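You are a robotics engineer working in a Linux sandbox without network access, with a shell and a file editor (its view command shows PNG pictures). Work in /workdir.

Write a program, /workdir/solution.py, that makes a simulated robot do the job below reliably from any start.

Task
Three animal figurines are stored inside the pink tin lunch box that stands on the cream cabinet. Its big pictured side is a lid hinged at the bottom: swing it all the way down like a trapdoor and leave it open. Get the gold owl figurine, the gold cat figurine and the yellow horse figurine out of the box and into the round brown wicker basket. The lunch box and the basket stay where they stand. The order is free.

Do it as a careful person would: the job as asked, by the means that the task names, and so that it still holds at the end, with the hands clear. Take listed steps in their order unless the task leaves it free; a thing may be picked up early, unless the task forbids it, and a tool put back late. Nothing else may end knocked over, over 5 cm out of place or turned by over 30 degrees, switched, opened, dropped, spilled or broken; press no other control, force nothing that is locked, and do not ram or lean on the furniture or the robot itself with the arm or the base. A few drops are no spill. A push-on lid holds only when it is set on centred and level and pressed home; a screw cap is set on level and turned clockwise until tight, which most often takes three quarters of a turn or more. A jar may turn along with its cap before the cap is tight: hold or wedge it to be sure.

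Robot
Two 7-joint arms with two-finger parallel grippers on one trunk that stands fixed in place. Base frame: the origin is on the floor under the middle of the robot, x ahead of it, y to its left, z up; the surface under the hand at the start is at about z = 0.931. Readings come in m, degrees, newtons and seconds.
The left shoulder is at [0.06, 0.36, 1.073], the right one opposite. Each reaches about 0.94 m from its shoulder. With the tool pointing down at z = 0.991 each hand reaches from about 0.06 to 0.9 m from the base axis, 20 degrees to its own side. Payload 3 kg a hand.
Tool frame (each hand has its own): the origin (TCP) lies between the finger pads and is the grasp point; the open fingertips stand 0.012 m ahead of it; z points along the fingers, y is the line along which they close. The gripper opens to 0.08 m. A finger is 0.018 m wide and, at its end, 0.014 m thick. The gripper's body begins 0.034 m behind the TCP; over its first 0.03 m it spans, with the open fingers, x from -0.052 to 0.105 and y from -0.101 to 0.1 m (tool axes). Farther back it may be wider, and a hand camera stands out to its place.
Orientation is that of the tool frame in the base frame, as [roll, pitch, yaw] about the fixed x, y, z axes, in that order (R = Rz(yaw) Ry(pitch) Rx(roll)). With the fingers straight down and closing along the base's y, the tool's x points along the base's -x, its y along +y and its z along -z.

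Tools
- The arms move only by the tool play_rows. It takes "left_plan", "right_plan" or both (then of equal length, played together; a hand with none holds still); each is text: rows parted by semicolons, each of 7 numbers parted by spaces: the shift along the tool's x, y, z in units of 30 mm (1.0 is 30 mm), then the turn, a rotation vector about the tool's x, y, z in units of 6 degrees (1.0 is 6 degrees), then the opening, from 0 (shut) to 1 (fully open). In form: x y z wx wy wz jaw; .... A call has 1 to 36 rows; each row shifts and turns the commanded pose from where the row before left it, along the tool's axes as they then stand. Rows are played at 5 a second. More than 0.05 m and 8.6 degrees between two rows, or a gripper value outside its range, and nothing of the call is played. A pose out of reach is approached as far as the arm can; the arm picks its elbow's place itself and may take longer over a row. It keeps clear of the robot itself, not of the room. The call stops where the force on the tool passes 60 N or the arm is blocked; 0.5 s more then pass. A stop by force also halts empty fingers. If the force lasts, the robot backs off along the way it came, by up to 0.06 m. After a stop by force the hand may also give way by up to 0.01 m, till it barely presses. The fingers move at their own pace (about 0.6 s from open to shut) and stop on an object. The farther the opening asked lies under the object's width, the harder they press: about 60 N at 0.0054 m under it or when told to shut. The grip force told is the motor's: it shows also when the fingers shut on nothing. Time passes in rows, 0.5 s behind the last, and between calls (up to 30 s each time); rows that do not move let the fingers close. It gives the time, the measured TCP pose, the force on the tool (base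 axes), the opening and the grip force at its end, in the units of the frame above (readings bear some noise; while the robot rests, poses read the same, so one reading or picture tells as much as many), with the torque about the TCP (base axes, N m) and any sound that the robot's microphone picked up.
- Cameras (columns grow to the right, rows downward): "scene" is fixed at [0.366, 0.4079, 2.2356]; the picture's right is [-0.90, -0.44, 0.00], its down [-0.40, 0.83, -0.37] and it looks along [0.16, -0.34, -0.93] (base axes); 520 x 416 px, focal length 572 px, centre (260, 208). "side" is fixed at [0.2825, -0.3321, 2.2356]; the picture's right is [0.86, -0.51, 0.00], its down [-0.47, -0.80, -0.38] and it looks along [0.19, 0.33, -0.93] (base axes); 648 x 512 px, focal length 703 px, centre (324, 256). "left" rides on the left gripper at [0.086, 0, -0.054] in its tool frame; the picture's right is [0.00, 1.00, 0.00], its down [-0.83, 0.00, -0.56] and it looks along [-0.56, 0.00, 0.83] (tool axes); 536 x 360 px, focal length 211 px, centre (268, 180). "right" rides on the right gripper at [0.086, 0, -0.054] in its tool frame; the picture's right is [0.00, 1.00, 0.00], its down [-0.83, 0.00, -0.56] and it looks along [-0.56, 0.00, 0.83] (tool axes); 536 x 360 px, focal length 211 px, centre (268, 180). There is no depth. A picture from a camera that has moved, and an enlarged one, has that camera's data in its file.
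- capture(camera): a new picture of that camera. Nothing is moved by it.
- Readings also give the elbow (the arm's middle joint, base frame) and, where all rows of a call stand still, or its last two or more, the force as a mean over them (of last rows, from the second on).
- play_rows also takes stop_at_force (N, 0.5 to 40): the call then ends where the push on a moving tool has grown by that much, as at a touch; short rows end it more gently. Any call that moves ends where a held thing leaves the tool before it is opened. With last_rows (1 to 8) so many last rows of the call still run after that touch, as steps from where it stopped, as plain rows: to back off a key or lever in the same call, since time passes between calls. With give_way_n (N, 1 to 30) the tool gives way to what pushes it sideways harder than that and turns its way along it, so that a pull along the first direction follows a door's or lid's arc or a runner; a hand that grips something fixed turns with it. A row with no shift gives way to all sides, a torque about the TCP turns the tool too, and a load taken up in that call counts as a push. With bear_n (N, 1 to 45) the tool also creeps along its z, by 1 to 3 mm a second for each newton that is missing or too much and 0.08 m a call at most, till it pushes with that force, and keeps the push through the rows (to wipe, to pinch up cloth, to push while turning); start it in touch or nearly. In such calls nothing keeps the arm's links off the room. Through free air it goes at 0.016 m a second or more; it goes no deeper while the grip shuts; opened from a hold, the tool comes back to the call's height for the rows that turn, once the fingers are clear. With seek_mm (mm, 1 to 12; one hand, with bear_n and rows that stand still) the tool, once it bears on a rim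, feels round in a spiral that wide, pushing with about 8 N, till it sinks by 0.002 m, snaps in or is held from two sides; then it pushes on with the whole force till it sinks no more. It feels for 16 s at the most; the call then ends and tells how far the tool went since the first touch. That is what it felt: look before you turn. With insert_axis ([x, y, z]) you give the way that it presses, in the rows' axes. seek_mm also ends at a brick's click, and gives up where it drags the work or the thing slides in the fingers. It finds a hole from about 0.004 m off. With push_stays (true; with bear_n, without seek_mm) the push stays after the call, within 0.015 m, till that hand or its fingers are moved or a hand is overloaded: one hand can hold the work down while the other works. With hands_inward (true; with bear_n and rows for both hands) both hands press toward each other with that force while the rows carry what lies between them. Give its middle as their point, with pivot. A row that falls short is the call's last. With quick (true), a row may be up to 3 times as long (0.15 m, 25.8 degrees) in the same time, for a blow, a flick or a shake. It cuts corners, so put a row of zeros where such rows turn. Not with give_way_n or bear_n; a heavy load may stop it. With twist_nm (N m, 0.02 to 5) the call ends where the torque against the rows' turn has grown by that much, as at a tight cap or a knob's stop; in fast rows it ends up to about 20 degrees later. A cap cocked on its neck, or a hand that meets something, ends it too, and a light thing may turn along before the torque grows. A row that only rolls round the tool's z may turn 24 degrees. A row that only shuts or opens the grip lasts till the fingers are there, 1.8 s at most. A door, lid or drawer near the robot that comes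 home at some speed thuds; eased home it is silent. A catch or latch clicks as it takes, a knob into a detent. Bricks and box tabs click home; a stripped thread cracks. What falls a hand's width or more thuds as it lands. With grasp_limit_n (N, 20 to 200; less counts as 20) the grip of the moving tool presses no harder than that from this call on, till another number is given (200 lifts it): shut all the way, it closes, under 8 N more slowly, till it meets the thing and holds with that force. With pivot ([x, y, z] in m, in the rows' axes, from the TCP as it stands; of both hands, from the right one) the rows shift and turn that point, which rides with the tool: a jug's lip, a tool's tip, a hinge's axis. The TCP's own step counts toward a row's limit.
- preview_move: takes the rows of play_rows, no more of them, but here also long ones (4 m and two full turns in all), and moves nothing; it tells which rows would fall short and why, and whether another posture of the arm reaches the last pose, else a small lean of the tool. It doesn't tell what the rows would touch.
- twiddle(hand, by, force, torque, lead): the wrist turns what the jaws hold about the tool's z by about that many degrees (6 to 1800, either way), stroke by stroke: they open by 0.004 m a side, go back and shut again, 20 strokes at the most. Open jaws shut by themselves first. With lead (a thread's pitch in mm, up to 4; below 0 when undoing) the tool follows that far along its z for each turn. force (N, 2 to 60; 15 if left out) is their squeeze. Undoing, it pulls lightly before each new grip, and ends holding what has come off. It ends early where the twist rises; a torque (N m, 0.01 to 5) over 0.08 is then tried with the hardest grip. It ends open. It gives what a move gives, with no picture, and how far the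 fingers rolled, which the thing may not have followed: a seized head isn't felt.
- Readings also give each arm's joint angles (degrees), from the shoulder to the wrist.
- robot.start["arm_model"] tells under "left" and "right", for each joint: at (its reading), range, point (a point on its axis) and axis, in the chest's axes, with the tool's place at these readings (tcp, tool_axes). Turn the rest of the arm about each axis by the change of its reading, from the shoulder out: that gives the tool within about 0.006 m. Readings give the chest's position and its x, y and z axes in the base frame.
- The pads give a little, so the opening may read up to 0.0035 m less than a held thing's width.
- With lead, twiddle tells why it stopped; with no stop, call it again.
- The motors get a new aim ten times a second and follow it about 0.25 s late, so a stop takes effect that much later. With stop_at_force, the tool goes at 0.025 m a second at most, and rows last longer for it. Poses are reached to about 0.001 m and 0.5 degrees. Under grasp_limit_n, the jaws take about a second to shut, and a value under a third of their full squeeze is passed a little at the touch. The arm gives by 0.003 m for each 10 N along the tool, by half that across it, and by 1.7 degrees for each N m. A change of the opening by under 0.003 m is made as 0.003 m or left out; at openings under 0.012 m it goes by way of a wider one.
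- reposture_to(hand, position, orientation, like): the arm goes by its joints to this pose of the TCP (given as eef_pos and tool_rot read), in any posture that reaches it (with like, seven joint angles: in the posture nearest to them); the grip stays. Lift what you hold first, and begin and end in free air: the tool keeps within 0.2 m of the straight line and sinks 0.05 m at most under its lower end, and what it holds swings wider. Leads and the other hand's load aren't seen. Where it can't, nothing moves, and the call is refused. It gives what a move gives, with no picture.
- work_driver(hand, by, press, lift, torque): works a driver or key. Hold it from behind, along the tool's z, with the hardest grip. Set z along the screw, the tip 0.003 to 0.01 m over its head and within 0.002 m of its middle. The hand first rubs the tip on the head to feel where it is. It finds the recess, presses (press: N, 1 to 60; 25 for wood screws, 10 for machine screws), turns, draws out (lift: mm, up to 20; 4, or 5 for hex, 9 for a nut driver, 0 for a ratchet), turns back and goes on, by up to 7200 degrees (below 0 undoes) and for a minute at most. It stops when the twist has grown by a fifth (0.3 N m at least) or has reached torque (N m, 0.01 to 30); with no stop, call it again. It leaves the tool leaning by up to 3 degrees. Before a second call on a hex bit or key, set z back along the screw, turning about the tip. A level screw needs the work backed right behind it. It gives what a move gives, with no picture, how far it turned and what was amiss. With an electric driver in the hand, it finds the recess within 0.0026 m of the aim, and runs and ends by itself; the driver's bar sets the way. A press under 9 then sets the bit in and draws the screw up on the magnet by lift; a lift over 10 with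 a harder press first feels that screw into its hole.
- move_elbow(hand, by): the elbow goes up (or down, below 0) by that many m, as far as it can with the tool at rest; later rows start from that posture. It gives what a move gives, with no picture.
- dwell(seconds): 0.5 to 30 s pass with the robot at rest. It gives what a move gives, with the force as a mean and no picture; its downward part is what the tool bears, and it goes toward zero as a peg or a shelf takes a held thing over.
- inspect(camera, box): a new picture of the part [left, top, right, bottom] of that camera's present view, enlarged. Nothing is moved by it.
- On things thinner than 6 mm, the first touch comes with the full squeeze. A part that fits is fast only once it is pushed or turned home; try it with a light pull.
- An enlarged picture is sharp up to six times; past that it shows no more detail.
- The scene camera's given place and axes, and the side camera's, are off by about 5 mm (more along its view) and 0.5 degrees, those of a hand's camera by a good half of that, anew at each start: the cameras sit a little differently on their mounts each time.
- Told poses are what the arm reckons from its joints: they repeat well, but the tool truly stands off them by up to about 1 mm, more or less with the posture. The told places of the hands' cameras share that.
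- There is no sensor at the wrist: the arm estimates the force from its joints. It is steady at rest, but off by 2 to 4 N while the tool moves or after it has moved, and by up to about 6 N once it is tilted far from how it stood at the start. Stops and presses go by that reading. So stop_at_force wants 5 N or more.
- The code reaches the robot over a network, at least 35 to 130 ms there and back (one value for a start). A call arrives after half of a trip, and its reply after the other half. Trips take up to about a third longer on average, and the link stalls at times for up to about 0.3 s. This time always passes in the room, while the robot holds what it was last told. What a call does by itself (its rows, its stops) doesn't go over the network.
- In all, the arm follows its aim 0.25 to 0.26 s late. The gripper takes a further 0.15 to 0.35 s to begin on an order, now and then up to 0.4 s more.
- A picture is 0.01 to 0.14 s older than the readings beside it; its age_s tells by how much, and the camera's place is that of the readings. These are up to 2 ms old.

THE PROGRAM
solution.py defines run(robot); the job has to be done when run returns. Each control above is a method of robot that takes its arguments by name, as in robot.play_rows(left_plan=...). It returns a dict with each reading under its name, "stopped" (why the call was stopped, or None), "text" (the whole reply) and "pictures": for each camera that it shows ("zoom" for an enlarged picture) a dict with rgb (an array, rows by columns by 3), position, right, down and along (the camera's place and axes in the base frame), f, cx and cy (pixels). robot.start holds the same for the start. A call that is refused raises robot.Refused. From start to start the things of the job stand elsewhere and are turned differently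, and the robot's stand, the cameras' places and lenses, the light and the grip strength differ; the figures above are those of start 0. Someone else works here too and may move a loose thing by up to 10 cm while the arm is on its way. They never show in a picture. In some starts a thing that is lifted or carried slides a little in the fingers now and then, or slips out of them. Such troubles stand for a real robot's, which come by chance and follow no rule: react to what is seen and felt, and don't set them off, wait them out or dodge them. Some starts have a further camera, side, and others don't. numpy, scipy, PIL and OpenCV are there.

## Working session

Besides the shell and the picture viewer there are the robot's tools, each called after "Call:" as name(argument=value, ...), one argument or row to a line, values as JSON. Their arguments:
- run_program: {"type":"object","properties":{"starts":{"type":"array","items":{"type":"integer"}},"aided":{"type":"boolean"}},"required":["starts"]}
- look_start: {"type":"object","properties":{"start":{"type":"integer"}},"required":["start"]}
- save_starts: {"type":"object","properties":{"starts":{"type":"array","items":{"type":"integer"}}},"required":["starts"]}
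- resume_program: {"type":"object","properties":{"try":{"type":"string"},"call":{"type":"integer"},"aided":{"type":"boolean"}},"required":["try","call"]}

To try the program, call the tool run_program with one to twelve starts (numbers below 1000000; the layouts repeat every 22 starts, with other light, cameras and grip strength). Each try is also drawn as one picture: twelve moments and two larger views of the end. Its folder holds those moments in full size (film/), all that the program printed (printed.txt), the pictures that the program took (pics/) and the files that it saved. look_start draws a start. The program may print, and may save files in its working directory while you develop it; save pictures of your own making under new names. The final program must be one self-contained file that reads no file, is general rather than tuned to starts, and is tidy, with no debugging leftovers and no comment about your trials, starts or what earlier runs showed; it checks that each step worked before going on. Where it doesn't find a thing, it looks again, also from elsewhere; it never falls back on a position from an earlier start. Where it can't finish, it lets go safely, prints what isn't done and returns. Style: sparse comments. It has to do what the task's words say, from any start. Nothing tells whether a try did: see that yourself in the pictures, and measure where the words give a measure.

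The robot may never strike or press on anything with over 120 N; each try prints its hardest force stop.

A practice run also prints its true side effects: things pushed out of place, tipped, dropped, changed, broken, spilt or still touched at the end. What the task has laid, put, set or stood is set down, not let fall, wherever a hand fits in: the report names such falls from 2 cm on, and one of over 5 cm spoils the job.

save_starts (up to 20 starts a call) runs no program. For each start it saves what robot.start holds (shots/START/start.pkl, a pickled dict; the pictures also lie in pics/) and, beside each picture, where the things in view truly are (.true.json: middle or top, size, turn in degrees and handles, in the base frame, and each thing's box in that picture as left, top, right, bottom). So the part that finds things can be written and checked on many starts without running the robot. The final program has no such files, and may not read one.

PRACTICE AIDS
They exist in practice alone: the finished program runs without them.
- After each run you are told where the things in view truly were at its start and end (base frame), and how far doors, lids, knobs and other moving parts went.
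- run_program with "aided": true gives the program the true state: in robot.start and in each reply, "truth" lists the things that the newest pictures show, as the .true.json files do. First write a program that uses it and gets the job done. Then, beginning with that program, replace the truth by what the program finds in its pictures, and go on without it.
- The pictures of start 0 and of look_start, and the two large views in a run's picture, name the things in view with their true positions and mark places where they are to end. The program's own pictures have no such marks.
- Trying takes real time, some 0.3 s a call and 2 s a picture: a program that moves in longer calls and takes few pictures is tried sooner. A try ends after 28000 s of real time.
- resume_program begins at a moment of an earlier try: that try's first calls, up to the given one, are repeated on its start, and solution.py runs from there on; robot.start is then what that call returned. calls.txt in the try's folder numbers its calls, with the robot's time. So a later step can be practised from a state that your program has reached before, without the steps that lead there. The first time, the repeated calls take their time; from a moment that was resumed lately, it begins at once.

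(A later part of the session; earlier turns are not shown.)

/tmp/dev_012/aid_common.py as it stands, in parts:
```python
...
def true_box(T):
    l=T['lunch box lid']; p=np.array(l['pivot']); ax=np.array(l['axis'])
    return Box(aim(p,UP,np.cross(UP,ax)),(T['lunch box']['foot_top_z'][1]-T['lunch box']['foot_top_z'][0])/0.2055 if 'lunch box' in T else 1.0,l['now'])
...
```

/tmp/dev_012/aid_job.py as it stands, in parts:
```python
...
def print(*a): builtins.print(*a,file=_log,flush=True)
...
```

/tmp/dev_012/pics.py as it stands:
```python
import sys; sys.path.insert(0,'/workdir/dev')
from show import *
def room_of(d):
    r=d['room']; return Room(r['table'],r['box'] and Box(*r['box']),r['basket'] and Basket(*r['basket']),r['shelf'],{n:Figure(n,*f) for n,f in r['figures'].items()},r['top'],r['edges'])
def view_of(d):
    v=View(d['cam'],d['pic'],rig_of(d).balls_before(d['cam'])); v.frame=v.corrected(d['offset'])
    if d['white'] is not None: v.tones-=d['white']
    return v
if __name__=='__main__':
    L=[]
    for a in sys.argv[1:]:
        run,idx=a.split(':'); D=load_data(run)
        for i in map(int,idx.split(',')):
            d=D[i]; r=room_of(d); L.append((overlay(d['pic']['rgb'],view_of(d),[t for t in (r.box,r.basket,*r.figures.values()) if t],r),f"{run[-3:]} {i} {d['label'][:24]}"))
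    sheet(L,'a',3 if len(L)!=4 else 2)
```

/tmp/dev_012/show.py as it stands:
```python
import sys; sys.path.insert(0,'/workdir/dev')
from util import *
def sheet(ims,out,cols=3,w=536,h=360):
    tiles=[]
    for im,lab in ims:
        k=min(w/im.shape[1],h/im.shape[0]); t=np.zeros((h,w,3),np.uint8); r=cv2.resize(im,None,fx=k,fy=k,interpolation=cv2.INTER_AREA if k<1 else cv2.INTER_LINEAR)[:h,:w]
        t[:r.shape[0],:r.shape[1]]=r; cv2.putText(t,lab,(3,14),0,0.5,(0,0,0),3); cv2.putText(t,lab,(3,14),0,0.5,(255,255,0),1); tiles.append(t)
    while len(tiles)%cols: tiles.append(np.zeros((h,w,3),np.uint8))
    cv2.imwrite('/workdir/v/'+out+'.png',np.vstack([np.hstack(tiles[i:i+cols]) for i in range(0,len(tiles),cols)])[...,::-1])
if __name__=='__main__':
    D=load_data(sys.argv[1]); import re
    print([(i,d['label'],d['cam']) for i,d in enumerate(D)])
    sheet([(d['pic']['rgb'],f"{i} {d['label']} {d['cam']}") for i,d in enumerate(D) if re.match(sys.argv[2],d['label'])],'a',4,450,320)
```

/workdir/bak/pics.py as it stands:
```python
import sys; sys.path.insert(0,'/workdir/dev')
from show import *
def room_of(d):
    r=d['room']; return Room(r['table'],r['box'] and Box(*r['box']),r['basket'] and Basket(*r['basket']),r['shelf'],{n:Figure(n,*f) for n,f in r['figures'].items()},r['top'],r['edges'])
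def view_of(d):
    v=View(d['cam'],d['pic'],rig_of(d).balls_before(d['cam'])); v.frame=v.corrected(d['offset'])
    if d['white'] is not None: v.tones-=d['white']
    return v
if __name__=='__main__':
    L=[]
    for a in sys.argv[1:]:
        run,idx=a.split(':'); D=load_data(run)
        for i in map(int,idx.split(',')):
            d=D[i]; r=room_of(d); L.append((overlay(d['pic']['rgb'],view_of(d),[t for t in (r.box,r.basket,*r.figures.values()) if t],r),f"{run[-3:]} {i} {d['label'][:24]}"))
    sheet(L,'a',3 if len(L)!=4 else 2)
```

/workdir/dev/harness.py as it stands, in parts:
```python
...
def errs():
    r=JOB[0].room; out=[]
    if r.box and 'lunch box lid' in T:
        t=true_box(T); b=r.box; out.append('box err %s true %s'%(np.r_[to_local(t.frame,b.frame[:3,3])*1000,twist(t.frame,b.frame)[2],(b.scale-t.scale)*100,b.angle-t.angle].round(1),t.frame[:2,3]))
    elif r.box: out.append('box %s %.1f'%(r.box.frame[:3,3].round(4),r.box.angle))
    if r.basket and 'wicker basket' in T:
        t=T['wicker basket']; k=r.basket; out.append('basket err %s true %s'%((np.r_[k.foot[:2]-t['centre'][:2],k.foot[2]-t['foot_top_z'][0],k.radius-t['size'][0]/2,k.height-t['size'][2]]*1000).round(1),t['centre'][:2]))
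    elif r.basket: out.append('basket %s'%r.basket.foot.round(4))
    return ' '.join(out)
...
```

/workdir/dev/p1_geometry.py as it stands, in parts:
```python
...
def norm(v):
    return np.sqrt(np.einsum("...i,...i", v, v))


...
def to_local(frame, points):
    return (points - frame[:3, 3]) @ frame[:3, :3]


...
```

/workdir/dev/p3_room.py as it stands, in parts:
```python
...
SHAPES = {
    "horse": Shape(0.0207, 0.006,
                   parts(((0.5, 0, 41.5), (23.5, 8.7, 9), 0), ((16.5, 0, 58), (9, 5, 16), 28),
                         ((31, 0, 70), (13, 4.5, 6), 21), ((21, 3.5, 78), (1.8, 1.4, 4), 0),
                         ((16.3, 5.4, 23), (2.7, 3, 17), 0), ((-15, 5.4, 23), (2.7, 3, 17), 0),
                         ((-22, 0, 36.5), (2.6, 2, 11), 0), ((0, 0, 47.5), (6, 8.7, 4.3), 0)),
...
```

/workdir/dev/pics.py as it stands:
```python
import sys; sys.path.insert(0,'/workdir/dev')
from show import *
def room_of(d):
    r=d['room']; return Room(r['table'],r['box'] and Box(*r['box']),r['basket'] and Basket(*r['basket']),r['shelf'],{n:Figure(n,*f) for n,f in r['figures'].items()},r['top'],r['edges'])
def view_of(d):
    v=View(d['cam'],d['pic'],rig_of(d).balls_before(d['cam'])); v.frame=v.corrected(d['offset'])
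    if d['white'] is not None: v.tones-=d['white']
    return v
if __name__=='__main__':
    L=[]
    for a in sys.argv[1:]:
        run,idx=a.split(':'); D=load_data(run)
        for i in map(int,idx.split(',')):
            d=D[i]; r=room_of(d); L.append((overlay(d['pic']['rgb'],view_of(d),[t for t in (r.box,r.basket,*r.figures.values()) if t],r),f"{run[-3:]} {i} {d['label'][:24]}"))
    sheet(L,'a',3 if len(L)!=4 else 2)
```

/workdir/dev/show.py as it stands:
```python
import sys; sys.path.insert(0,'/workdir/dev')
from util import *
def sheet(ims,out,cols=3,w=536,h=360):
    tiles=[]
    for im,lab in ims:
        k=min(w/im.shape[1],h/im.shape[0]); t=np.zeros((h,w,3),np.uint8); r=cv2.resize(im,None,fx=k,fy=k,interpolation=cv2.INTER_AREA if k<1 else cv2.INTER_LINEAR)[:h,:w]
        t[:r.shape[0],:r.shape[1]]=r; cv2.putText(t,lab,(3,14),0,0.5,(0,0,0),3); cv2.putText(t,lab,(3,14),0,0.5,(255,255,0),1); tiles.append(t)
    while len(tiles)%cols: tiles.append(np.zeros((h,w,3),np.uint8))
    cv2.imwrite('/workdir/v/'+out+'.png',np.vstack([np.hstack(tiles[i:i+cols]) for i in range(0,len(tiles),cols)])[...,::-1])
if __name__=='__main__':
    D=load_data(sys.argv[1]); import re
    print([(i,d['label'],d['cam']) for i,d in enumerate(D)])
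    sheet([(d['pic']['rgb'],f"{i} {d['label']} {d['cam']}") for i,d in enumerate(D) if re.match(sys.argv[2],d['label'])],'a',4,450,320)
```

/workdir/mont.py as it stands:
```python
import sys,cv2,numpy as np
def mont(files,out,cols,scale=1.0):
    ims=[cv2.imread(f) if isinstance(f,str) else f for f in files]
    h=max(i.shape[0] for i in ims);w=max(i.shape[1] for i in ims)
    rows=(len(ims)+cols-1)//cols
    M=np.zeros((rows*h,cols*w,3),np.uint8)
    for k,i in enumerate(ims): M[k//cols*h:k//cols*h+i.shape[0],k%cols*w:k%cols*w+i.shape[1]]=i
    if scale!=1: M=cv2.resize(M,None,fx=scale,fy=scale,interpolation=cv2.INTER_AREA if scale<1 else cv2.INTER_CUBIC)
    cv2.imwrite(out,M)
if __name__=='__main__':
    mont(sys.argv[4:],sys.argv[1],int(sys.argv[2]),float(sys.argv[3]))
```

```bash
cd /workdir && awk '/plan_transfer  1.7s/,/plan_transfer  3.3s/' runs/023_start102/log.txt | grep "play" | sed 's/ q \[.*gap [0-9.-]*//' | cut -c1-150; echo;  awk '/plan_transfer  7.4s/,0' runs/023_start102/log.txt | grep "play\|pic" | sed 's/ q \[.*gap [0-9.-]*//' | cut -c1-150; python dev/pics.py 023_start102:75,98,100,102,108,112
```

```text
     #133 play l 203.4 [0.6379, 0.0482, 1.0602] F [1.0, -1.2, -1.2] w 0.08 
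     #137 play l 207.2 [0.6379, 0.0482, 1.0601] F [0.9, -1.2, -1.2] w 0.0499 
     #138 play l 208.4 [0.6405, 0.0463, 1.0404] F [1.2, -2.7, -1.0] w 0.0499 
     #139 play l 210.8 [0.6487, 0.0448, 0.9999] F [0.6, -1.9, 0.3] w 0.0499 
     #140 play l 212.9 [0.6487, 0.0449, 1.0009] F [0.7, -2.1, -0.1] w 0.0309 
     #141 play l 214.2 [0.6476, 0.046, 1.1043] F [0.2, -1.5, -0.4] w 0.0221 stopped in row 5 (left hand): the held thing left the tool; the commanded 
     #143 play l 216.8 [0.6477, 0.046, 1.1044] F [0.1, -1.8, -1.0] w 0.012 
     #144 play l 218.8 [0.6472, 0.0461, 1.1988] F [-0.2, -3.0, -1.6] w 0.012 
     #145 play l 220.8 [0.6472, 0.0461, 1.1988] F [-0.2, -2.9, -1.3] w 0.0797 
     #168 play l 253.7 [0.6737, 0.0442, 1.0606] F [0.8, -0.9, -1.4] w 0.0797 
     #172 play l 257.6 [0.6738, 0.0442, 1.0606] F [0.8, -0.9, -1.6] w 0.0507 
     #173 play l 258.7 [0.6765, 0.0427, 1.04] F [-0.6, -0.5, -0.6] w 0.0507 
     #174 play l 260.9 [0.6826, 0.0403, 1.0015] F [0.8, -2.8, -1.1] w 0.0507 
     #175 play l 263.1 [0.6826, 0.0403, 1.0015] F [0.9, -2.7, -1.0] w 0.0298 
     #176 play l 264.7 [0.683, 0.0405, 1.0986] F [0.3, -2.2, -0.1] w 0.0074 stopped in row 5 (left hand): the held thing left the tool; the commanded 
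     #178 play l 267.4 [0.6831, 0.0403, 1.0987] F [0.4, -2.0, -0.4] w 0.012 
     #179 play l 269.4 [0.6831, 0.0403, 1.1931] F [-0.1, -2.3, -0.9] w 0.012 
     #180 play l 271.4 [0.6829, 0.0403, 1.1932] F [-0.3, -2.2, -0.7] w 0.08 
     #202 play l 302.9 [0.6978, 0.0524, 1.0598] F [0.7, -1.4, -1.5] w 0.08 
     #208 play l 308.7 [0.6968, 0.0525, 1.0596] F [0.2, -1.4, -1.5] w 0.0509 
     #209 play l 309.9 [0.7004, 0.0514, 1.0409] F [0.7, -2.2, -1.7] w 0.0509 
     #210 play l 312.3 [0.7065, 0.0474, 1.0006] F [-0.3, -1.8, -1.1] w 0.0509 
     #211 play l 314.5 [0.7065, 0.0472, 1.0009] F [-0.3, -2.3, -1.1] w 0.0298 
     #212 play l 316.3 [0.7061, 0.0472, 1.1153] F [0.8, -2.8, -1.3] w 0.0118 stopped in row 5 (left hand): the held thing left the tool; the commanded
     #214 play l 318.8 [0.7061, 0.0472, 1.1151] F [0.9, -2.8, -1.2] w 0.012 
     #215 play l 320.8 [0.7058, 0.0473, 1.21] F [0.0, -1.9, -1.5] w 0.012 
     #216 play l 322.6 [0.7058, 0.0474, 1.2101] F [-0.1, -1.9, -1.4] w 0.0798 

     #302 play l 458.1 [0.7331, 0.0836, 1.0587] F [0.3, -1.7, -0.8] w 0.08 
     pic 97 left 
     pic 98 scene 
     pic 99 side 
     pic 100 left zoom
     #308 play l 463.8 [0.7328, 0.0847, 1.0587] F [0.3, -2.3, -0.7] w 0.039 
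     #309 play l 465.8 [0.7598, 0.0813, 0.9921] F [0.1, -2.0, -0.7] w 0.039 
     #310 play l 468.2 [0.7782, 0.0816, 0.9563] F [-0.4, -1.5, -0.7] w 0.039 
     #311 play l 470.7 [0.7789, 0.0818, 0.9567] F [-0.9, -1.0, -0.7] w 0.0077 
     #312 play l 472.3 [0.7789, 0.0819, 0.9557] F [-1.0, -1.4, -1.1] w 0.0197 
     #313 play l 474.3 [0.7353, 0.0834, 1.0404] F [-0.5, -2.7, -2.8] w 0.0197 
     #314 play l 476.3 [0.7354, 0.0834, 1.0406] F [-0.5, -2.6, -2.6] w 0.08 
     pic 101 left 
     pic 102 left zoom
     pic 103 left 
     pic 104 left zoom
     pic 105 scene 
     pic 106 side 
     #330 play l 507.0 [0.737, 0.0727, 1.0733] F [0.5, -3.1, -1.5] w 0.08 
     pic 107 left 
     pic 108 scene 
     pic 109 side 
     pic 110 left zoom
     #336 play l 512.4 [0.737, 0.0726, 1.0734] F [0.4, -3.1, -1.6] w 0.0339 
     #337 play l 514.8 [0.7944, 0.0828, 0.9975] F [-0.5, -1.1, -1.1] w 0.0339 
     #338 play l 516.9 [0.8218, 0.0857, 0.9697] F [-0.2, -2.0, -0.8] w 0.0339 
     #339 play l 519.3 [0.8218, 0.0858, 0.9698] F [0.4, -2.6, -0.6] w 0.0083 
     #340 play l 520.9 [0.8214, 0.0864, 0.9697] F [1.0, -1.6, -0.7] w 0.0203 
     #341 play l 522.9 [0.754, 0.0759, 1.0358] F [-0.7, -2.0, -2.4] w 0.0203 
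     #342 play l 524.9 [0.7541, 0.0759, 1.0361] F [-0.9, -2.1, -1.9] w 0.08 
     pic 111 left 
     pic 112 left zoom
     pic 113 left 
     pic 114 left zoom
     pic 115 scene 
     pic 116 side 
```

View /workdir/v/a.png

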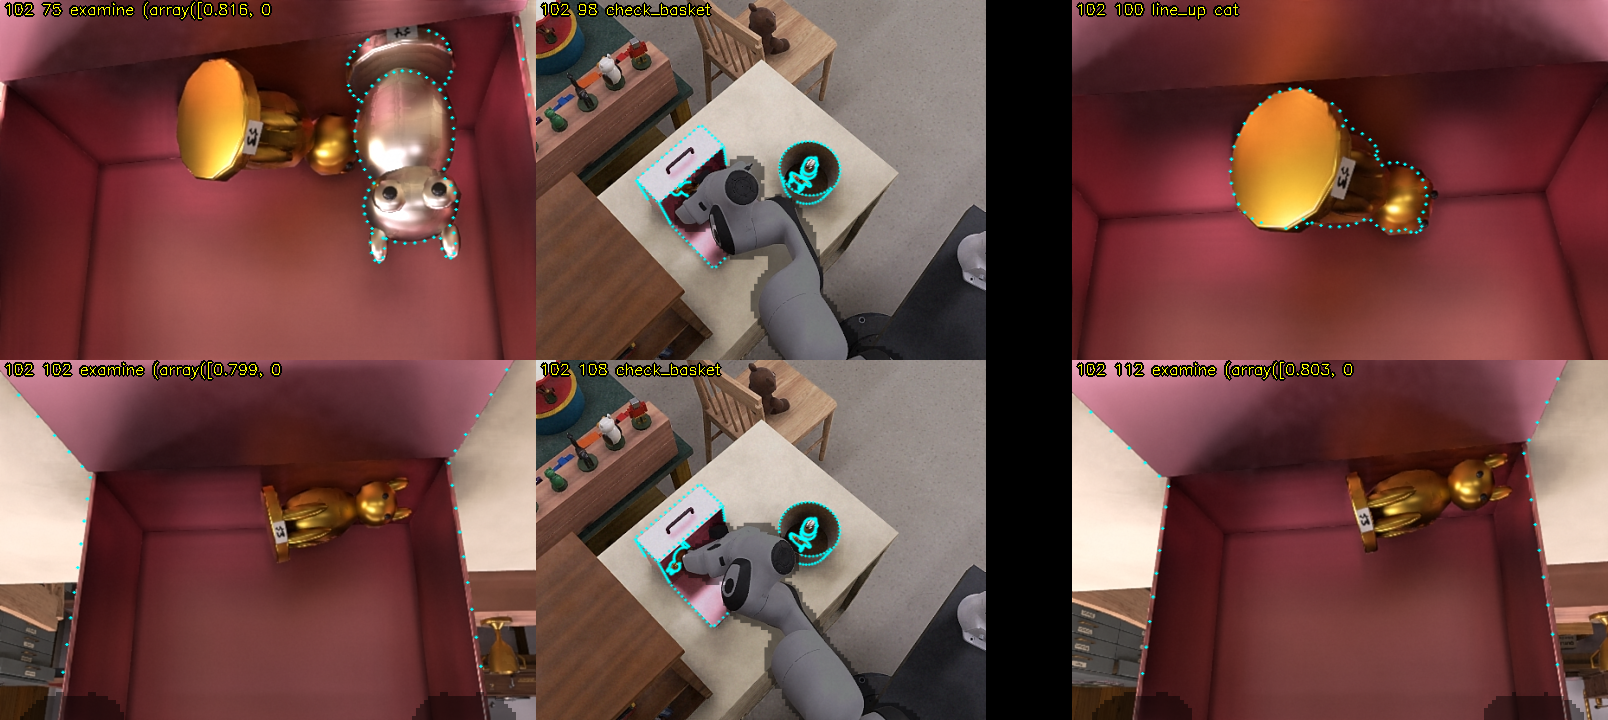

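```bash
cd /workdir && for d in runs/01[3-9]_* runs/023_*; do [ -f $d/log.txt ] && s=$(grep -h "^carry .* TROUBLE" $d/log.txt | sed 's/carry \([a-z]*\) TROUBLE stopped in row \([0-9]*\).*left the tool.*/\1:\2/; s/carry \([a-z]*\) TROUBLE.*slid.*/\1:slid/; s/carry \([a-z]*\) TROUBLE.*/\1:other/' | tr '\n' ' ') && [ -n "$s" ] && echo "$(basename $d) $s"; done; ls -d runs/01[3-9]_* runs/023_* | wc -l; cat dev/grips.py | head -30
```

```text
013_start58 cat:5 owl:other owl:4 
013_start59 cat:6 
013_start60 cat:2 
013_start61 horse:5 
016_start61 horse:7 cat:5 owl:4 
016_start65 horse:5 horse:7 cat:5 
016_start66 owl:4 owl:5 
016_start68 cat:5 
017_start72 owl:2 
017_start75 horse:7 horse:5 cat:other owl:other owl:other 
017_start79 horse:6 cat:5 
017_start82 owl:5 
018_start84 cat:5 
018_start86 owl:5 
018_start89 cat:4 
019_start101 cat:slid cat:5 
019_start89 cat:4 owl:2 
019_start92 cat:slid owl:4 
019_start93 cat:slid 
019_start95 horse:4 
019_start96 horse:2 cat:4 
019_start97 owl:5 owl:5 
023_start102 cat:5 cat:5 cat:5 
023_start105 cat:5 cat:6 
023_start111 cat:2 cat:4 owl:6 
023_start93 horse:5 
66
import sys; sys.path.insert(0,'/workdir/dev')
from util import *
for run in sorted(sum((glob.glob(f'/workdir/runs/{p}') for p in sys.argv[1:]),[])):
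    if not os.path.exists(run+'/data.pkl') or not os.path.exists(run+'/log.txt'): continue
    D=pickle.load(open(run+'/data.pkl','rb')); L=open(run+'/log.txt').read().split('\n'); pic=None; out=[]
    for i,l in enumerate(L):
        m=re.match(r'     pic (\d+) (\w+)',l)
        if m: pic=int(m[1]); cam=m[2]
        if l.startswith('plan_transfer'): kind='B' if 'BASKET' in l else 'L'
        m=re.match(r'line_up (\w+) \d',l)
        if m:
            n=m[1]; d=D[pic]; t=d['truth'][n+' figurine']; tool=d['tools'][cam].copy(); ws=[]; res='ok'
            for j in range(i+1,len(L)):
                mm=re.match(r'     #\d+ play . [\d.]+ \[(.*?)\] F .* w ([\d.]+)',L[j])
                if mm: ws.append(float(mm[2])); p=np.array(eval(mm[1]))
                if L[j].startswith('grip'): tool[:3,3]=p; k=len(ws)-1
                if 'TROUBLE' in L[j]: res=L[j][:5]+'!'+('slip' if 'left the tool' in L[j] else '')
                if L[j].startswith('carry') or 'TROUBLE' in L[j]: break
            if t['tilt']>10: out.append(f'{n}{kind} lying {res}'); continue
            f=true_fig(n,t); P=to_local(tool,to_world(f.frame,f.scale*np.array([g.point for g in f.shape.grips]))); g=norm(P).argmin()
            out.append(f'{n}{kind}{g} x{P[g,0]*1000:+.0f} z{P[g,2]*1000:+.0f} w{ws[k]*1000:.1f}>{ws[-2 if "slip" in res else -1]*1000:.1f} {res}')
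    print(run[-11:].replace('start',''),' | '.join(out))
```

```bash
cd /workdir && python dev/grips.py '023_*' | cut -c1-330
```

```text
23_102 horseL0 x-0 z+3 w10.9>10.6 ok | horseB0 x-4 z+2 w10.6>10.4 ok | catL0 x-0 z-1 w30.2>30.2 ok | catB0 x+1 z+0 w30.9>30.9 carry!slip | catB0 x-1 z+2 w29.8>29.8 carry!slip | catB0 x+0 z+2 w29.8>29.8 carry!slip | owlL0 x+1 z+2 w34.4>33.1 ok | owlB0 x-2 z-0 w32.8>32.6 ok | catL lying grip ! | catL lying grip !
23_103 horseL0 x+2 z+0 w11.6>11.6 ok | horseB0 x-3 z+2 w10.4>10.4 ok | catL0 x+0 z+2 w28.8>28.8 ok | catB0 x-1 z+0 w30.0>30.0 ok | owlL0 x+2 z+1 w33.6>33.2 ok | owlB0 x-1 z+4 w29.6>29.6 ok
23_104 horseL0 x+1 z+1 w11.9>11.9 ok | horseB0 x-1 z+3 w10.9>10.9 ok | catL0 x+0 z+1 w29.4>28.7 ok | catB0 x+1 z+3 w29.0>29.0 ok | owlL0 x+1 z+2 w32.7>32.7 ok | owlB0 x+1 z+4 w29.7>29.7 ok
23_105 horseL0 x-0 z+3 w10.2>10.2 ok | horseB0 x-3 z+6 w9.5>9.5 ok | catL0 x-0 z-1 w28.5>28.5 ok | catB0 x-1 z+6 w27.3>27.1 carry!slip | catL lying ok | catB lying carry!slip | owlL0 x+0 z-4 w31.9>31.3 ok | owlB0 x-2 z+6 w30.7>29.5 ok | catB lying ok
23_106 horseL0 x-1 z+1 w10.8>10.8 ok | horseB0 x-2 z+4 w10.3>10.3 ok | catL0 x-0 z-2 w30.2>30.2 ok | catB0 x-0 z+2 w29.5>29.3 ok | owlL0 x+1 z+1 w34.6>34.3 ok | owlB0 x-2 z+2 w30.0>30.0 ok
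23_107 horseL0 x-0 z+4 w11.1>11.1 ok | horseB0 x+3 z+5 w10.5>10.5 ok | catL0 x-0 z+1 w29.1>29.1 ok | catB0 x+1 z+3 w30.6>30.6 ok | owlL0 x-1 z+2 w33.6>33.6 ok | owlB0 x+0 z+1 w33.9>33.9 ok
23_108 horseL0 x+1 z+1 w11.2>11.2 ok | horseB0 x-1 z+0 w11.0>11.0 ok | catL0 x+2 z+1 w29.3>29.3 ok | catB0 x-0 z+0 w30.1>29.9 ok | owlL0 x-0 z+1 w33.0>33.0 ok | owlB0 x-1 z+0 w32.6>32.6 ok
23_109 horseL0 x+0 z+2 w11.3>11.3 ok | horseB0 x-1 z+1 w11.5>11.5 ok | catL0 x-1 z+2 w29.9>29.9 ok | catB0 x+0 z+5 w32.0>31.1 ok | owlL0 x+0 z+2 w34.4>34.0 ok | owlB0 x-1 z+1 w33.5>32.9 ok
23_110 horseL0 x-2 z-1 w11.2>11.2 ok | horseB0 x-4 z-1 w10.8>10.8 ok | catL0 x-0 z+1 w29.3>29.3 ok | catB0 x+0 z+3 w28.8>28.6 ok | owlL0 x+0 z+1 w33.7>33.7 ok | owlB0 x+0 z+1 w33.2>33.2 ok
23_111 horseL0 x+1 z-1 w11.8>11.8 ok | horseB0 x-0 z+4 w10.4>10.3 ok | catL0 x+1 z+1 w28.7>7.2 carry!slip | catL0 x-2 z-3 w31.7>30.8 ok | catB0 x-3 z+1 w29.3>29.3 carry!slip | catB0 x-0 z-2 w29.1>28.5 ok | owlL0 x-0 z+1 w32.7>3.8 carry!slip | owlB0 x+0 z+4 w31.9>31.9 ok
23_112 horseL0 x+1 z+3 w11.0>11.0 ok | horseB0 x-4 z+4 w10.1>10.1 ok | catL0 x+1 z-0 w29.3>29.3 ok | catB0 x-0 z+1 w30.4>30.4 ok | owlL0 x+2 z+1 w34.2>34.2 ok | owlB0 x+0 z+4 w31.3>31.3 ok
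023_93 horseL0 x+0 z+2 w10.9>10.9 carry!slip | horseL0 x-0 z+2 w10.7>10.7 ok | horseB0 x+2 z+3 w10.4>9.9 ok | catL0 x+0 z+2 w28.7>28.6 ok | catB0 x-0 z-0 w29.3>29.3 ok | owlL0 x-1 z+2 w33.1>33.0 ok | owlB0 x-1 z+1 w33.9>33.8 ok
```

```bash
cd /workdir && cat > dev/after.py <<'E'
import sys; sys.path.insert(0,'/workdir/dev')
from util import *
for run in sorted(sum((glob.glob(f'/workdir/runs/{p}') for p in sys.argv[1:]),[])):
    if not os.path.exists(run+'/data.pkl'): continue
    D=pickle.load(open(run+'/data.pkl','rb')); out=[]
    for name in SHAPES:
        last=None; seq=[]
        for d in D:
            T=d['truth']
            if name+' figurine' not in T or 'lunch box lid' not in T or 'wicker basket' not in T: continue
            b=true_box(T); t=T[name+' figurine']; p=(to_local(b.frame,np.array(t['centre']))*1000).round()
            inb=norm(np.subtract(t['centre'],T['wicker basket']['centre'])[:2])<0.07
            if last is None or norm(p-last)>8:
                seq.append('B' if inb else '(%d,%d%s)'%(p[0],p[1],' L' if t['tilt']>20 else '')); last=p
        seq=[s for i,s in enumerate(seq) if not i or s!=seq[i-1]]
        if len(seq)!=3 or 'L' in ''.join(seq): out.append(name+' '+''.join(seq[1:][:6]))
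    if out: print(run[-11:].replace('start',''),' | '.join(out))
E
python dev/after.py '01[3-9]_*' '023_*'
```

```text
013_52 horse (-129,-46)(-46,2)B
013_56 cat (46,-6)(-126,-49)B
013_58 owl (13,62)(-126,3)(-113,31)B
013_59 cat (44,-71)(-128,-44)B
013_60 cat (60,-77)
013_61 horse (-127,-41)(-183,42 L)
013_64 cat (54,-58)(-127,-49)B
013_65 cat (56,-75)
016_61 horse (-79,1 L)(-49,-8 L)(3,-16 L)(-125,-38 L)B | cat (-123,-45)(-147,-57)B | owl (-119,-41)(-192,-106 L)B
016_65 horse (-17,0)(-139,-39)B | cat (-119,-43)(-135,-43)B
016_66 owl (-126,-44)(-192,-59 L)B
017_72 owl (-114,-69 L)(-131,-46 L)B
017_75 horse (5,0)(-128,-44)(-194,47 L)B | cat (-125,-46)B(-125,-48)B | owl (-120,-45)B(-119,-44)B(-116,-42)B
017_77 cat (-127,-46)B(403,166)B
017_79 cat (-125,-46)(-12,-106 L)(-118,-54 L)B
017_82 horse (-128,-45)(-47,-28)B
018_83 cat (53,-58)(60,-74)(54,74)(417,32)(54,74)(417,32)
018_84 cat (-124,-47)(-179,-127 L)B
018_85 cat (-122,-46)B(382,167)B
018_86 owl (-122,-43)(-170,-121 L)B
018_87 horse (-123,-42)(-90,15)B
018_88 horse (-128,-47)(-64,28)B
018_89 cat (54,-62)(-122,-42)B
018_90 horse (-130,-46)(-106,30)B
018_92 cat (55,-63)(-119,-36)B
19_101 cat (38,-70)(29,-76)(-105,-31)B
019_83 cat (54,-62)(-120,-42)B
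019_89 owl (42,59)(-126,-46)B
019_92 cat (37,-66)(-125,-46)B
019_93 cat (39,-61)(58,-77)(48,-77)(39,-78)
019_94 horse (-128,-46)(-51,-41)B
019_95 horse (-128,-43)(-61,-47)(-97,-13 L)(-130,-49 L)(-139,-51 L)(-127,-47 L)
019_96 horse (22,7)(-130,-44)B
019_97 owl (-120,-44)(-142,-5 L)B
23_102 cat (-123,-46)(-88,-51)(-65,-42)(46,15 L)(34,44 L)(24,55 L)
23_105 cat (-119,-45)(38,-156 L)(-113,-44 L)(-142,-14 L)B
23_111 cat (32,-61)(-120,-41)(-128,-58)B
023_93 horse (-15,-3)(-125,-44)B
```

```bash
cd /workdir && cat dev/x_close.py dev/aid_common.py dev/util.py dev/t22.py dev/t10.py dev/t8.py; tail -12 runs/023_start102/calls.txt | cut -c1-150
```

```text
def run(robot):
    rig=Rig.__new__(Rig); rig.robot=robot; rig.state=dict(robot.start); rig.opening={h:FULL_OPEN for h in HANDS}
    h=min(HANDS,key=rig.width)
    def truth():
        r=rig.call('capture',camera=h); t=min([t for t in r['truth'] if 'figurine' in t['name'] and t['size'][2]<0.1],key=lambda t:norm(t['centre']-rig.tool(h)[:3,3]))
        return t,true_fig(t['name'].split()[0],t)
    R=rig.tool(h)[:3,:3]
    for z in (54,57,60,63,66,69,72,75,78):
        rig.set_opening(h,0.05); t,f=truth(); g=pose(to_world(f.frame,f.scale*np.array([(0.002,0,z/1000)]))[0],R)
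        rig.follow(h,[g],speed=0.025); g=rig.tool(h)
        rig.set_opening(h,0,grasp_limit_n=20); t2,f2=truth()
        print(f.name,'%.3f'%f.scale,(1000*to_local(f.frame,g[:3,3])/f.scale).round(1),'w/s %.1f'%(1000*rig.width(h)/f.scale),'model %.1f'%(1000*pinch(f,0,g[None])[1][0]/f.scale),(1000*to_local(f2.frame,rig.tool(h)[:3,3])/f.scale).round(1),t2['yaw'],t2['tilt'])
SHELF_TRUE={0:(-.292,.178),1:(-.228,.25),2:(-.128,.25),3:(-.179,.249),4:(-.286,.31),5:(-.134,.251),6:(-.124,.25),7:(-.336,.25),8:(-.291,.185),9:(-.252,.25),10:(-.137,.249),11:(-.357,.248),12:(-.285,.286),13:(-.258,.249),14:(-.287,.221),15:(-.131,.25),16:(-.185,.251),17:(-.29,.312),18:(-.294,.177),19:(-.374,.251),20:(-.253,.249),21:(-.29,.30)}
PIV_TRUE=np.array([[0.733,0.187],[0.706,0.132],[0.592,0.171],[0.634,0.225],[0.778,0.037],[0.548,0.091],[0.603,0.111],[0.845,0.091],[0.716,0.277],[0.723,0.105],[0.585,0.215],[0.85,0.191],[0.773,0.083],[0.675,0.255],[0.778,0.08],[0.628,0.129],[0.663,0.125],[0.781,0.131],[0.699,0.279],[0.766,-0.334],[0.663,0.189],[0.723,0.061]])
def true_fig(n,t):
    sc=t['size'][2]/{'owl':0.084,'cat':0.0905,'horse':0.0765}[n]
    R=turn(UP,t['yaw']-90.0)
    p=np.array(t['centre']); p[2]=t['foot_top_z'][0]
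    if n=='horse': p-=R[:,0]*0.008*sc
    return Figure(n,pose(p,R),sc)
def true_box(T):
    l=T['lunch box lid']; p=np.array(l['pivot']); ax=np.array(l['axis'])
    return Box(aim(p,UP,np.cross(UP,ax)),(T['lunch box']['foot_top_z'][1]-T['lunch box']['foot_top_z'][0])/0.2055 if 'lunch box' in T else 1.0,l['now'])
def true_room(T):
    box=true_box(T); b=T['wicker basket']; z=b['foot_top_z'][0]
    k=int(np.argmin(norm(PIV_TRUE-box.frame[:2,3])))
    return Room(z,box,Basket(np.array([*b['centre'][:2],z]),b['size'][0]/2,b['size'][2]),box.frame@pose(np.array([*SHELF_TRUE[k],0])),
                {n:true_fig(n,T[n+' figurine']) for n in SHAPES},shifted(box.frame,-0.005*UP),(SHELF_TRUE[k][0]-0.045,SHELF_TRUE[k][0]+0.495,SHELF_TRUE[k][1]-0.665))
import json,glob,pickle,sys,os
sys.path.insert(0,'/workdir')
import numpy as np,cv2
from mont import mont
np.set_printoptions(precision=4, suppress=True, linewidth=200)
for f in sorted(glob.glob('/workdir/dev/p[0-9]*.py')): exec(compile(open(f).read(),f,'exec'))
exec(open('/workdir/dev/aid_common.py').read())
def load_truth(s):
    T={};B=[]
    for k in (s%22,s%22+22):
        for f in glob.glob(f'/workdir/shots/{k}/pics/*.true.json'):
            for t in json.load(open(f))['things']:
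                T[t['name']]=t
    return T
def load_start(s): return pickle.load(open(f'/workdir/shots/{s}/start.pkl','rb'))
def load_pic(f):
    f=f.replace('.png','').replace('.json','')
    c={k:np.array(v) if isinstance(v,list) else v for k,v in json.load(open(f+'.json')).items()}
    c['rgb']=cv2.imread(f+'.png')[...,::-1].copy(); return c
def proj(c,P):
    d=np.asarray(P)-c['position']; z=d@c['along']
    return np.stack([c['cx']+c['f']*(d@c['right'])/z,c['cy']+c['f']*(d@c['down'])/z],-1)-0.5
SPH=unit(np.random.default_rng(0).normal(size=(400,3)))
def draw_fig(im,c,fig,k=1,col=(0,255,0)):
    sh=fig.shape
    ring=heading(np.arange(0,360,15.))*sh.foot_radius
    for P in [np.vstack([ring,ring+sh.foot_height*UP])]+[m+(SPH*s)@turn(EY,p).T for m,s,p in sh.parts]:
        u=(proj(c,to_world(fig.frame,P*fig.scale))+0.5)*k-0.5
        cv2.polylines(im,[cv2.convexHull((u*16).astype(np.int32))],True,col,1,cv2.LINE_AA,4)
def load_data(run):
    D=pickle.load(open(glob.glob(f'/workdir/runs/{run}*/data.pkl')[0] if not os.path.exists(run) else run,'rb'))
    for d in D: d['pic']['rgb']=cv2.imdecode(d['pic']['rgb'],1); d['pic']['camera']=d['cam']
    return D
class FakeRobot:
    Refused=ValueError
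    def __init__(s,start): s.start=start
_RIG=[]
def rig_at(start):
    if not _RIG: _RIG.append(Rig(FakeRobot(load_start(0))))
    _RIG[0].state=dict(start); return _RIG[0]
def rig_of(d):
    st={}
    for h in HANDS:
        st[h+'_eef_pos']=d['tools'][h][:3,3]; st[h+'_tool_rot']=Rotation.from_matrix(d['tools'][h][:3,:3]).as_euler('xyz',degrees=True); st[h+'_joint angles']=d['q'][h]; st[h+'_gripper_width']=d['w'][h]
    return rig_at(st)
def overlay(rgb,view,things,room,k=1):
    im=cv2.resize((rgb*(0.55+0.45*view.free[...,None])).astype(np.uint8),None,fx=k,fy=k,interpolation=cv2.INTER_CUBIC)
    for t in things:
        s=t.outline(view.eye)[0][visible_strokes(t,view,room.with_thing(t)),0]
        for u in (view.project(s)+0.5)*k-0.5: cv2.circle(im,tuple((u*16).astype(int)),16,(0,255,255),-1,cv2.LINE_AA,4)
    return im
def box_err(b,t): return np.r_[to_local(t.frame,b.frame[:3,3])*1000,twist(t.frame,b.frame)[2],(b.scale-t.scale)*100,b.angle-t.angle].round(1)
import re
CAM=[0.004,0.004,0.008,0.35,0.35,0.35]*2+[0.002,0.002,0.004,0.2,0.2,0.2]*2
RUNS=['006_start3']+[f'007_start{s}' for s in (44,49,51,52,56,62,63)]
def calibrated(run):
    "data with d['view'] white-balanced and calibrated against the true box"
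    D=load_data(run); white={}
    for d in D:
        v=d['view']=View(d['cam'],d['pic'],rig_of(d).balls_before(d['cam']))
        if d['cam'] not in white: white[d['cam']]=v.commonest_tone(lattice(pose(0.93*UP),np.arange(0.4,0.85,0.015),np.arange(-0.4,0.3,0.015)))
        v.tones-=white[d['cam']]
    f=f'/tmp/cal_{run}.npy'
    if not os.path.exists(f):
        off=np.zeros((4,6)); cov=np.diag(np.r_[0.0007,0.0007,0.0007,0.5,0.003,0.3,CAM]**2)
        for pat in ('start|shut|gap','opened|inside|out_readyfull_horse','in_readyfull_horse','out_readyfull_cat','in_readyfull_cat','out_readyfull_owl'):
            X=[d for d in D if re.match(pat,d['label'])]
            if not X: continue
            room=true_room(X[-1]['truth']); c=np.diag(np.r_[0.0007,0.0007,0.0007,0.5,0.003,0.3,CAM]**2); c[6:,6:]=cov[6:,6:]
            r=fit_edges(Fit(room.box,c,off),[d['view'] for d in X],room,(0.006,0.005,0.003,0.002,0.002)); cov,off=r.covariance,r.offsets
        np.save(f,off)
    off=np.load(f)
    for d in D: d['view'].frame=d['view'].corrected(off[d['view'].index])
    return D
from util import *
from t8 import gdesc
import time
k=int(sys.argv[1]); name=sys.argv[2]; x,y=eval(sys.argv[3])
rig=rig_at(load_start(k))
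for h in HANDS: rig.state[h+'_joint angles']=PARKED
room=true_room(load_truth(k)); room.box.angle=88.2; f=room.figures[name]
p=room.box.point(x/1000,y/1000,0); p[2]=f.frame[2,3]; f=f.shifted(p-f.frame[:3,3]); room.figures={name:f}
print(room.box.frame[:3,3],room.box.frame[:3,0],room.box.scale,f.scale,to_local(room.box.frame,room.shelf[:3,3]))
for G in (plain_grasps(room,f,False),bred_grasps(room,f,partial(pinch,f,0),rig.random)):
    print(len(G[0]))
    for k in range(0,len(G[0]),max(1,len(G[0])//14)): print('  ',gdesc(G[0][k],room),'w %.4f o %.4f c %.1f'%(G[1][k],G[2][k],G[3][k]),'pinch %.1f'%pinch(f,0,G[0][k][None])[3][0])
    R=reachable_grasps(rig,room,G)
    for t in R[:6]: print(' R',t.hand,gdesc(t.grasp,room),'w %.4f c %.1f'%(t.width,t.cost),t.posture.round())
    t=plan_to_lid(rig,room,f,R); print(' P',t and (gdesc(t.grasp,room),t.cost))
    t=plan_forward(rig,room,f,R); print(' F',t and (gdesc(t.grasp,room),t.cost))
from util import *
from t8 import gdesc
import time
k=int(sys.argv[1]); name=sys.argv[2]; sgn=int(sys.argv[3])
rig=rig_at(load_start(k))
for h in HANDS: rig.state[h+'_joint angles']=PARKED
for x,y in eval(sys.argv[4]):
    room=true_room(load_truth(k)); room.box.angle=88.2; f=room.figures[name]
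    p=room.box.point(x/1000,sgn*y/1000,0); p[2]=f.frame[2,3]; g=f.shifted(p-f.frame[:3,3]); room.figures={name:g}; t0=time.time()
    try:
        t=plan_transfer(rig,room,g,True); P=to_local(t.grasp,to_world(g.frame,g.scale*np.array([q.point for q in g.shape.grips]))); i=norm(P).argmin()
        r='%s c%.1f pinch %.1f w%.3f gap %.4f g%d %s '%(t.hand[0],t.cost,pinch(g,0,t.grasp[None])[3][0],t.width,room.without(g.name).clearance(t.grasp,np.vstack([PALM,finger_balls(t.opening)])),i,(P[i]*1000).round())+gdesc(t.grasp,room)
    except Trouble as e: r='NONE !!!!'
    print(k,name,x,sgn*y,'%.0fs'%(time.time()-t0),r,flush=True)
from util import *
import time
def scenario(k,kind,rng):
    room=true_room(load_truth(k)); room.box.angle=88.2
    name=rng.choice(list(SHAPES)); f=room.figures[name]
    for n,a in zip([n for n in SHAPES if n!=name],(0,120)):
        room.figures[n]=replace(room.figures[n],frame=pose(room.basket.foot+0.032*heading(a)+0.005*UP,room.figures[n].frame[:3,:3]))
    ST=stances(name,f.scale,kind in 'ABE')
    for _ in range(5000):
        if kind=='A': g=f.shifted(-f.frame[:3,3])
        else: g=ST[rng.integers(len(ST))]
        if kind in 'ABC': p=room.box.point(rng.uniform(0.0,0.07),rng.uniform(-.09,.09),0)
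        else: p=room.box.point(rng.uniform(-0.25,0.05),rng.uniform(-.35,.17),0)
        p[2]=room.level(p); g=g.shifted(p); b=g.balls()
        if (room.without(name).distance(b[:,:3]+0.001*UP,floors=False)-b[:,3]).min()>0 and room.inland(p)>0.03 and not room.basket.holds(g) and (kind in 'ABC')==room.box.holds(g) and (kind not in 'AB' or to_local(room.box.frame,p)[0]>0.023): break
    room.figures[name]=g
    return room,g
def where(room,g): return '%s n%.3f v%+.3f dir%4.0f'%(g.name[0],*to_local(room.box.frame,g.middle)[:2],np.degrees(np.arctan2(*(room.box.frame[:3,:3].T@g.frame[:3,0 if g.upright else 2])[1::-1])))
def gdesc(t,room):
    z=room.box.frame[:3,:3].T@t[:3,:3]
    return 'tilt%3.0f xz%+.1f yaw%4.0f roll%3.0f h%.3f'%(np.degrees(np.arccos(-z[2,2])),z[2,0],np.degrees(np.arctan(-z[0,1]/z[1,1])),np.degrees(np.arcsin(z[2,1])),t[2,3]-room.table)
if __name__=='__main__':
  rig=rig_at(load_start(0))
  for h in HANDS: rig.state[h+'_joint angles']=PARKED
  for kind in sys.argv[1]:
    for i in eval(sys.argv[2]):
        rng=np.random.default_rng(i+100); room,g=scenario(i%22,kind,rng); t0=time.time()
        try:
            t=plan_transfer(rig,room,g,True)
            r='%s %s c%.1f pinch %.1f w%.3f gap %.4f fall %.3f '%(t.hand[0],'BASKET' if t.basket else 'lid',t.cost,pinch(g,0,t.grasp[None])[3][0],t.width,room.without(g.name).clearance(t.grasp,np.vstack([PALM,finger_balls(t.opening)])),t.fall)+gdesc(t.grasp,room)
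        except Trouble as e: r='NONE !!!!'
        print(kind,i,where(room,g),'%.0fs'%(time.time()-t0),r,flush=True)
346 527.9 s inspect
347 529.4 s reposture_to
348 531.0 s reposture_to
349 532.1 s dwell
350 532.2 s inspect
351 532.3 s inspect
352 533.6 s inspect
353 533.7 s inspect
354 565.2 s reposture_to
355 566.8 s reposture_to
356 568.2 s reposture_to
357 570.2 s reposture_to
```

```bash
cd /workdir && cat dev/x_depth.py; for d in runs/014_* runs/015_* runs/02[012]_*; do echo == $d; cat $d/printed.txt | cut -c1-160 | head -14; done
```

```text
np.set_printoptions(precision=4, suppress=True, linewidth=200)
def run(robot):
    rig=Rig.__new__(Rig); rig.robot=robot; rig.state=dict(robot.start); rig.opening={h:FULL_OPEN for h in HANDS}
    h='right'
    def truth():
        r=rig.call('capture',camera=h); t=[t for t in r['truth'] if t['name']=='cat figurine' and t['size'][2]<0.1][0]
        f=true_fig('cat',t); return t,to_world(f.frame,f.scale*np.array([(0.0056,0,0.0665)]))[0]
    R=rig.tool(h)[:3,:3]
    for short in (-2,0,2,3,4,5,6,7,8):
        t,head=truth(); g=pose(head-short/1000*R[:,2]-0.002*UP,R)
        rig.set_opening(h,0.037)
        rig.follow(h,[backed_off(g,0.005),g],speed=0.025)
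        t1,head1=truth()
        rig.opening[h]=0; st=rig.play(h,[[0]*7]*3,grasp_limit_n=40); w0=rig.width(h); rig.call('dwell',seconds=2); w1=rig.width(h)
        t2,head2=truth()
        print(short,'head in tool',(to_local(rig.tool(h),np.array([head,head1,head2]))*1000).round(1).tolist(),t2['yaw'],t2['tilt'],w0,w1,st)
        if w1<0.005: break
== runs/014_start60
Traceback (most recent call last):
  File "solution.py", line 2039, in run
    rig.set_opening(h,0.037)
    ~~~~~~~~~~~~~~~^^^^^^^^^
  File "solution.py", line 634, in set_opening
    self.play(hand, [[0] * 6 + [self.opening[hand] / FULL_OPEN]] * 3, **options)
    ~~~~~~~~~^^^^^^^^^^^^^^^^^^^^^^^^^^^^^^^^^^^^^^^^^^^^^^^^^^^^^^^^^^^^^^^^^^^
  File "solution.py", line 609, in play
    stopped = self.call("play_rows", **{hand + "_plan": plan}, **options)["stopped"]
              ~~~~~~~~~^^^^^^^^^^^^^^^^^^^^^^^^^^^^^^^^^^^^^^^^^^^^^^^^^^
== runs/015_start60
-2 head in tool [[1.8, -0.8, -2.9], [1.9, -1.2, -2.0], [1.9, 2.0, -2.2]] -91.0 0 0.0292 0.0292 None
0 head in tool [[2.4, 0.4, -0.1], [2.4, 0.4, -0.1], [2.2, 1.7, -0.7]] -91.0 0 0.0294 0.0294 None
2 head in tool [[1.5, -0.2, 1.3], [1.5, 0.8, 1.6], [1.7, 1.5, 2.8]] -91.0 0 0.0287 0.0287 None
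3 head in tool [[1.8, -0.2, 2.9], [1.6, 1.0, 2.2], [1.8, 1.7, 3.4]] -91.0 0 0.0287 0.0287 None
4 head in tool [[2.1, -0.5, 3.6], [1.8, 1.8, 2.2], [2.0, 1.7, 3.2]] -91.0 0 0.0287 0.0287 None
5 head in tool [[1.8, -0.9, 3.9], [1.6, 1.4, 2.5], [1.6, 1.5, 2.5]] -91.0 0 0.0287 0.0287 None
6 head in tool [[1.8, -0.5, 5.9], [1.7, 0.7, 5.2], [8.1, 1.0, 40.9]] -95.0 0 0.0 0.0 None
== runs/020_start93
0.08 0.035 0.0 [1.1, 2.8, 3.1] [-19.8   4.3  13.1] -10.0 0 [0.933, 1.023]
[[-0.2371 -0.6883  0.6856  0.5843]
 [-0.4385 -0.5539 -0.7078  0.022 ]
 [ 0.8669 -0.4684 -0.1705  0.9994]
 [ 0.      0.      0.      1.    ]]
0.032 0.032 0.0 [0.5, 3.1, 3.4] [-20.    3.7  13.9] -9.0 0 [0.933, 1.023]
0.029 0.029 0.1 [1.6, 0.7, 3.0] [-19.1   4.1  16.8] -13.0 0 [0.933, 1.023]
0.026 0.026 0.0 [1.4, 0.8, 2.8] [-19.2   3.3  18.9] -11.0 0 [0.933, 1.023]
0.023 0.0231 0.0 [1.7, 0.7, 2.5] [-17.7   4.2  23.3] -12.0 0 [0.933, 1.023]
0.02 0.0202 0.0 [1.7, 0.7, 2.6] [-17.7   4.2  23.3] -12.0 0 [0.933, 1.023]
0.017 0.0172 0.1 [1.6, 0.6, 2.7] [-17.5   4.   24.7] -13.0 0 [0.933, 1.023]
0.013 0.0131 0.0 [1.9, 0.5, 2.5] [-17.4   3.1  28.1] -13.0 0 [0.933, 1.023]
== runs/021_start99
owl 0.976 [ 2.6 -0.  54.1] w/s 34.8 model 32.9 [ 2.4  1.  54.2] -92.0 2
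owl 0.976 [ 1.2  0.2 56.9] w/s 34.4 model 33.0 [ 1.3  0.1 56.8] -92.0 2
owl 0.976 [ 2.9 -0.4 59.5] w/s 34.4 model 33.1 [ 2.8  0.6 59.7] -93.0 2
owl 0.976 [ 2.1  0.  62.9] w/s 34.0 model 33.2 [ 2.2 -0.1 62.9] -93.0 2
owl 0.976 [ 2.2  0.8 66.1] w/s 34.0 model 33.2 [ 2.2  0.7 66.2] -92.0 2
owl 0.976 [ 1.  -0.7 68.7] w/s 33.6 model 33.0 [ 1.1  0.3 68.8] -92.0 2
owl 0.976 [ 2.7 -0.1 72.6] w/s 33.2 model 33.0 [ 2.7 -0.3 72.6] -93.0 2
owl 0.976 [ 2.1  0.7 74.5] w/s 32.8 model 33.0 [ 2.9  0.4 74.5] -92.0 2
owl 0.976 [ 1.8 -0.3 78.5] w/s 31.6 model 29.0 [ 1.9 -0.4 78.5] -92.0 2
== runs/022_start98
cat 0.972 [ 1.8  0.7 54.5] w/s 33.2 model 29.5 [ 1.7 -0.4 54.2] -87.0 2
cat 0.972 [ 2.6 -0.  57.3] w/s 32.3 model 29.7 [ 2.4 -0.7 57.3] -88.0 2
cat 0.972 [ 2.   0.  59.2] w/s 31.6 model 28.8 [ 0.9  0.2 59.8] -88.0 2
cat 0.972 [ 2.5 -0.2 62.4] w/s 31.1 model 28.8 [ 2.5 -0.3 62.4] -87.0 2
cat 0.972 [ 1.7  0.3 66.2] w/s 30.0 model 28.8 [ 1.8  0.4 66.2] -88.0 2
cat 0.972 [ 1.9  0.1 69. ] w/s 29.2 model 28.8 [ 1.8  0.1 69. ] -87.0 2
cat 0.972 [ 2.1 -0.7 72.3] w/s 28.5 model 28.8 [ 2.  -0.2 72.2] -87.0 2
cat 0.972 [ 2.  -0.2 74.8] w/s 27.8 model 28.8 [ 2.1 -0.3 74.9] -87.0 2
cat 0.972 [ 2.1 -0.5 77.7] w/s 27.1 model 28.0 [ 2.1 -0.  77.6] -87.0 2
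```

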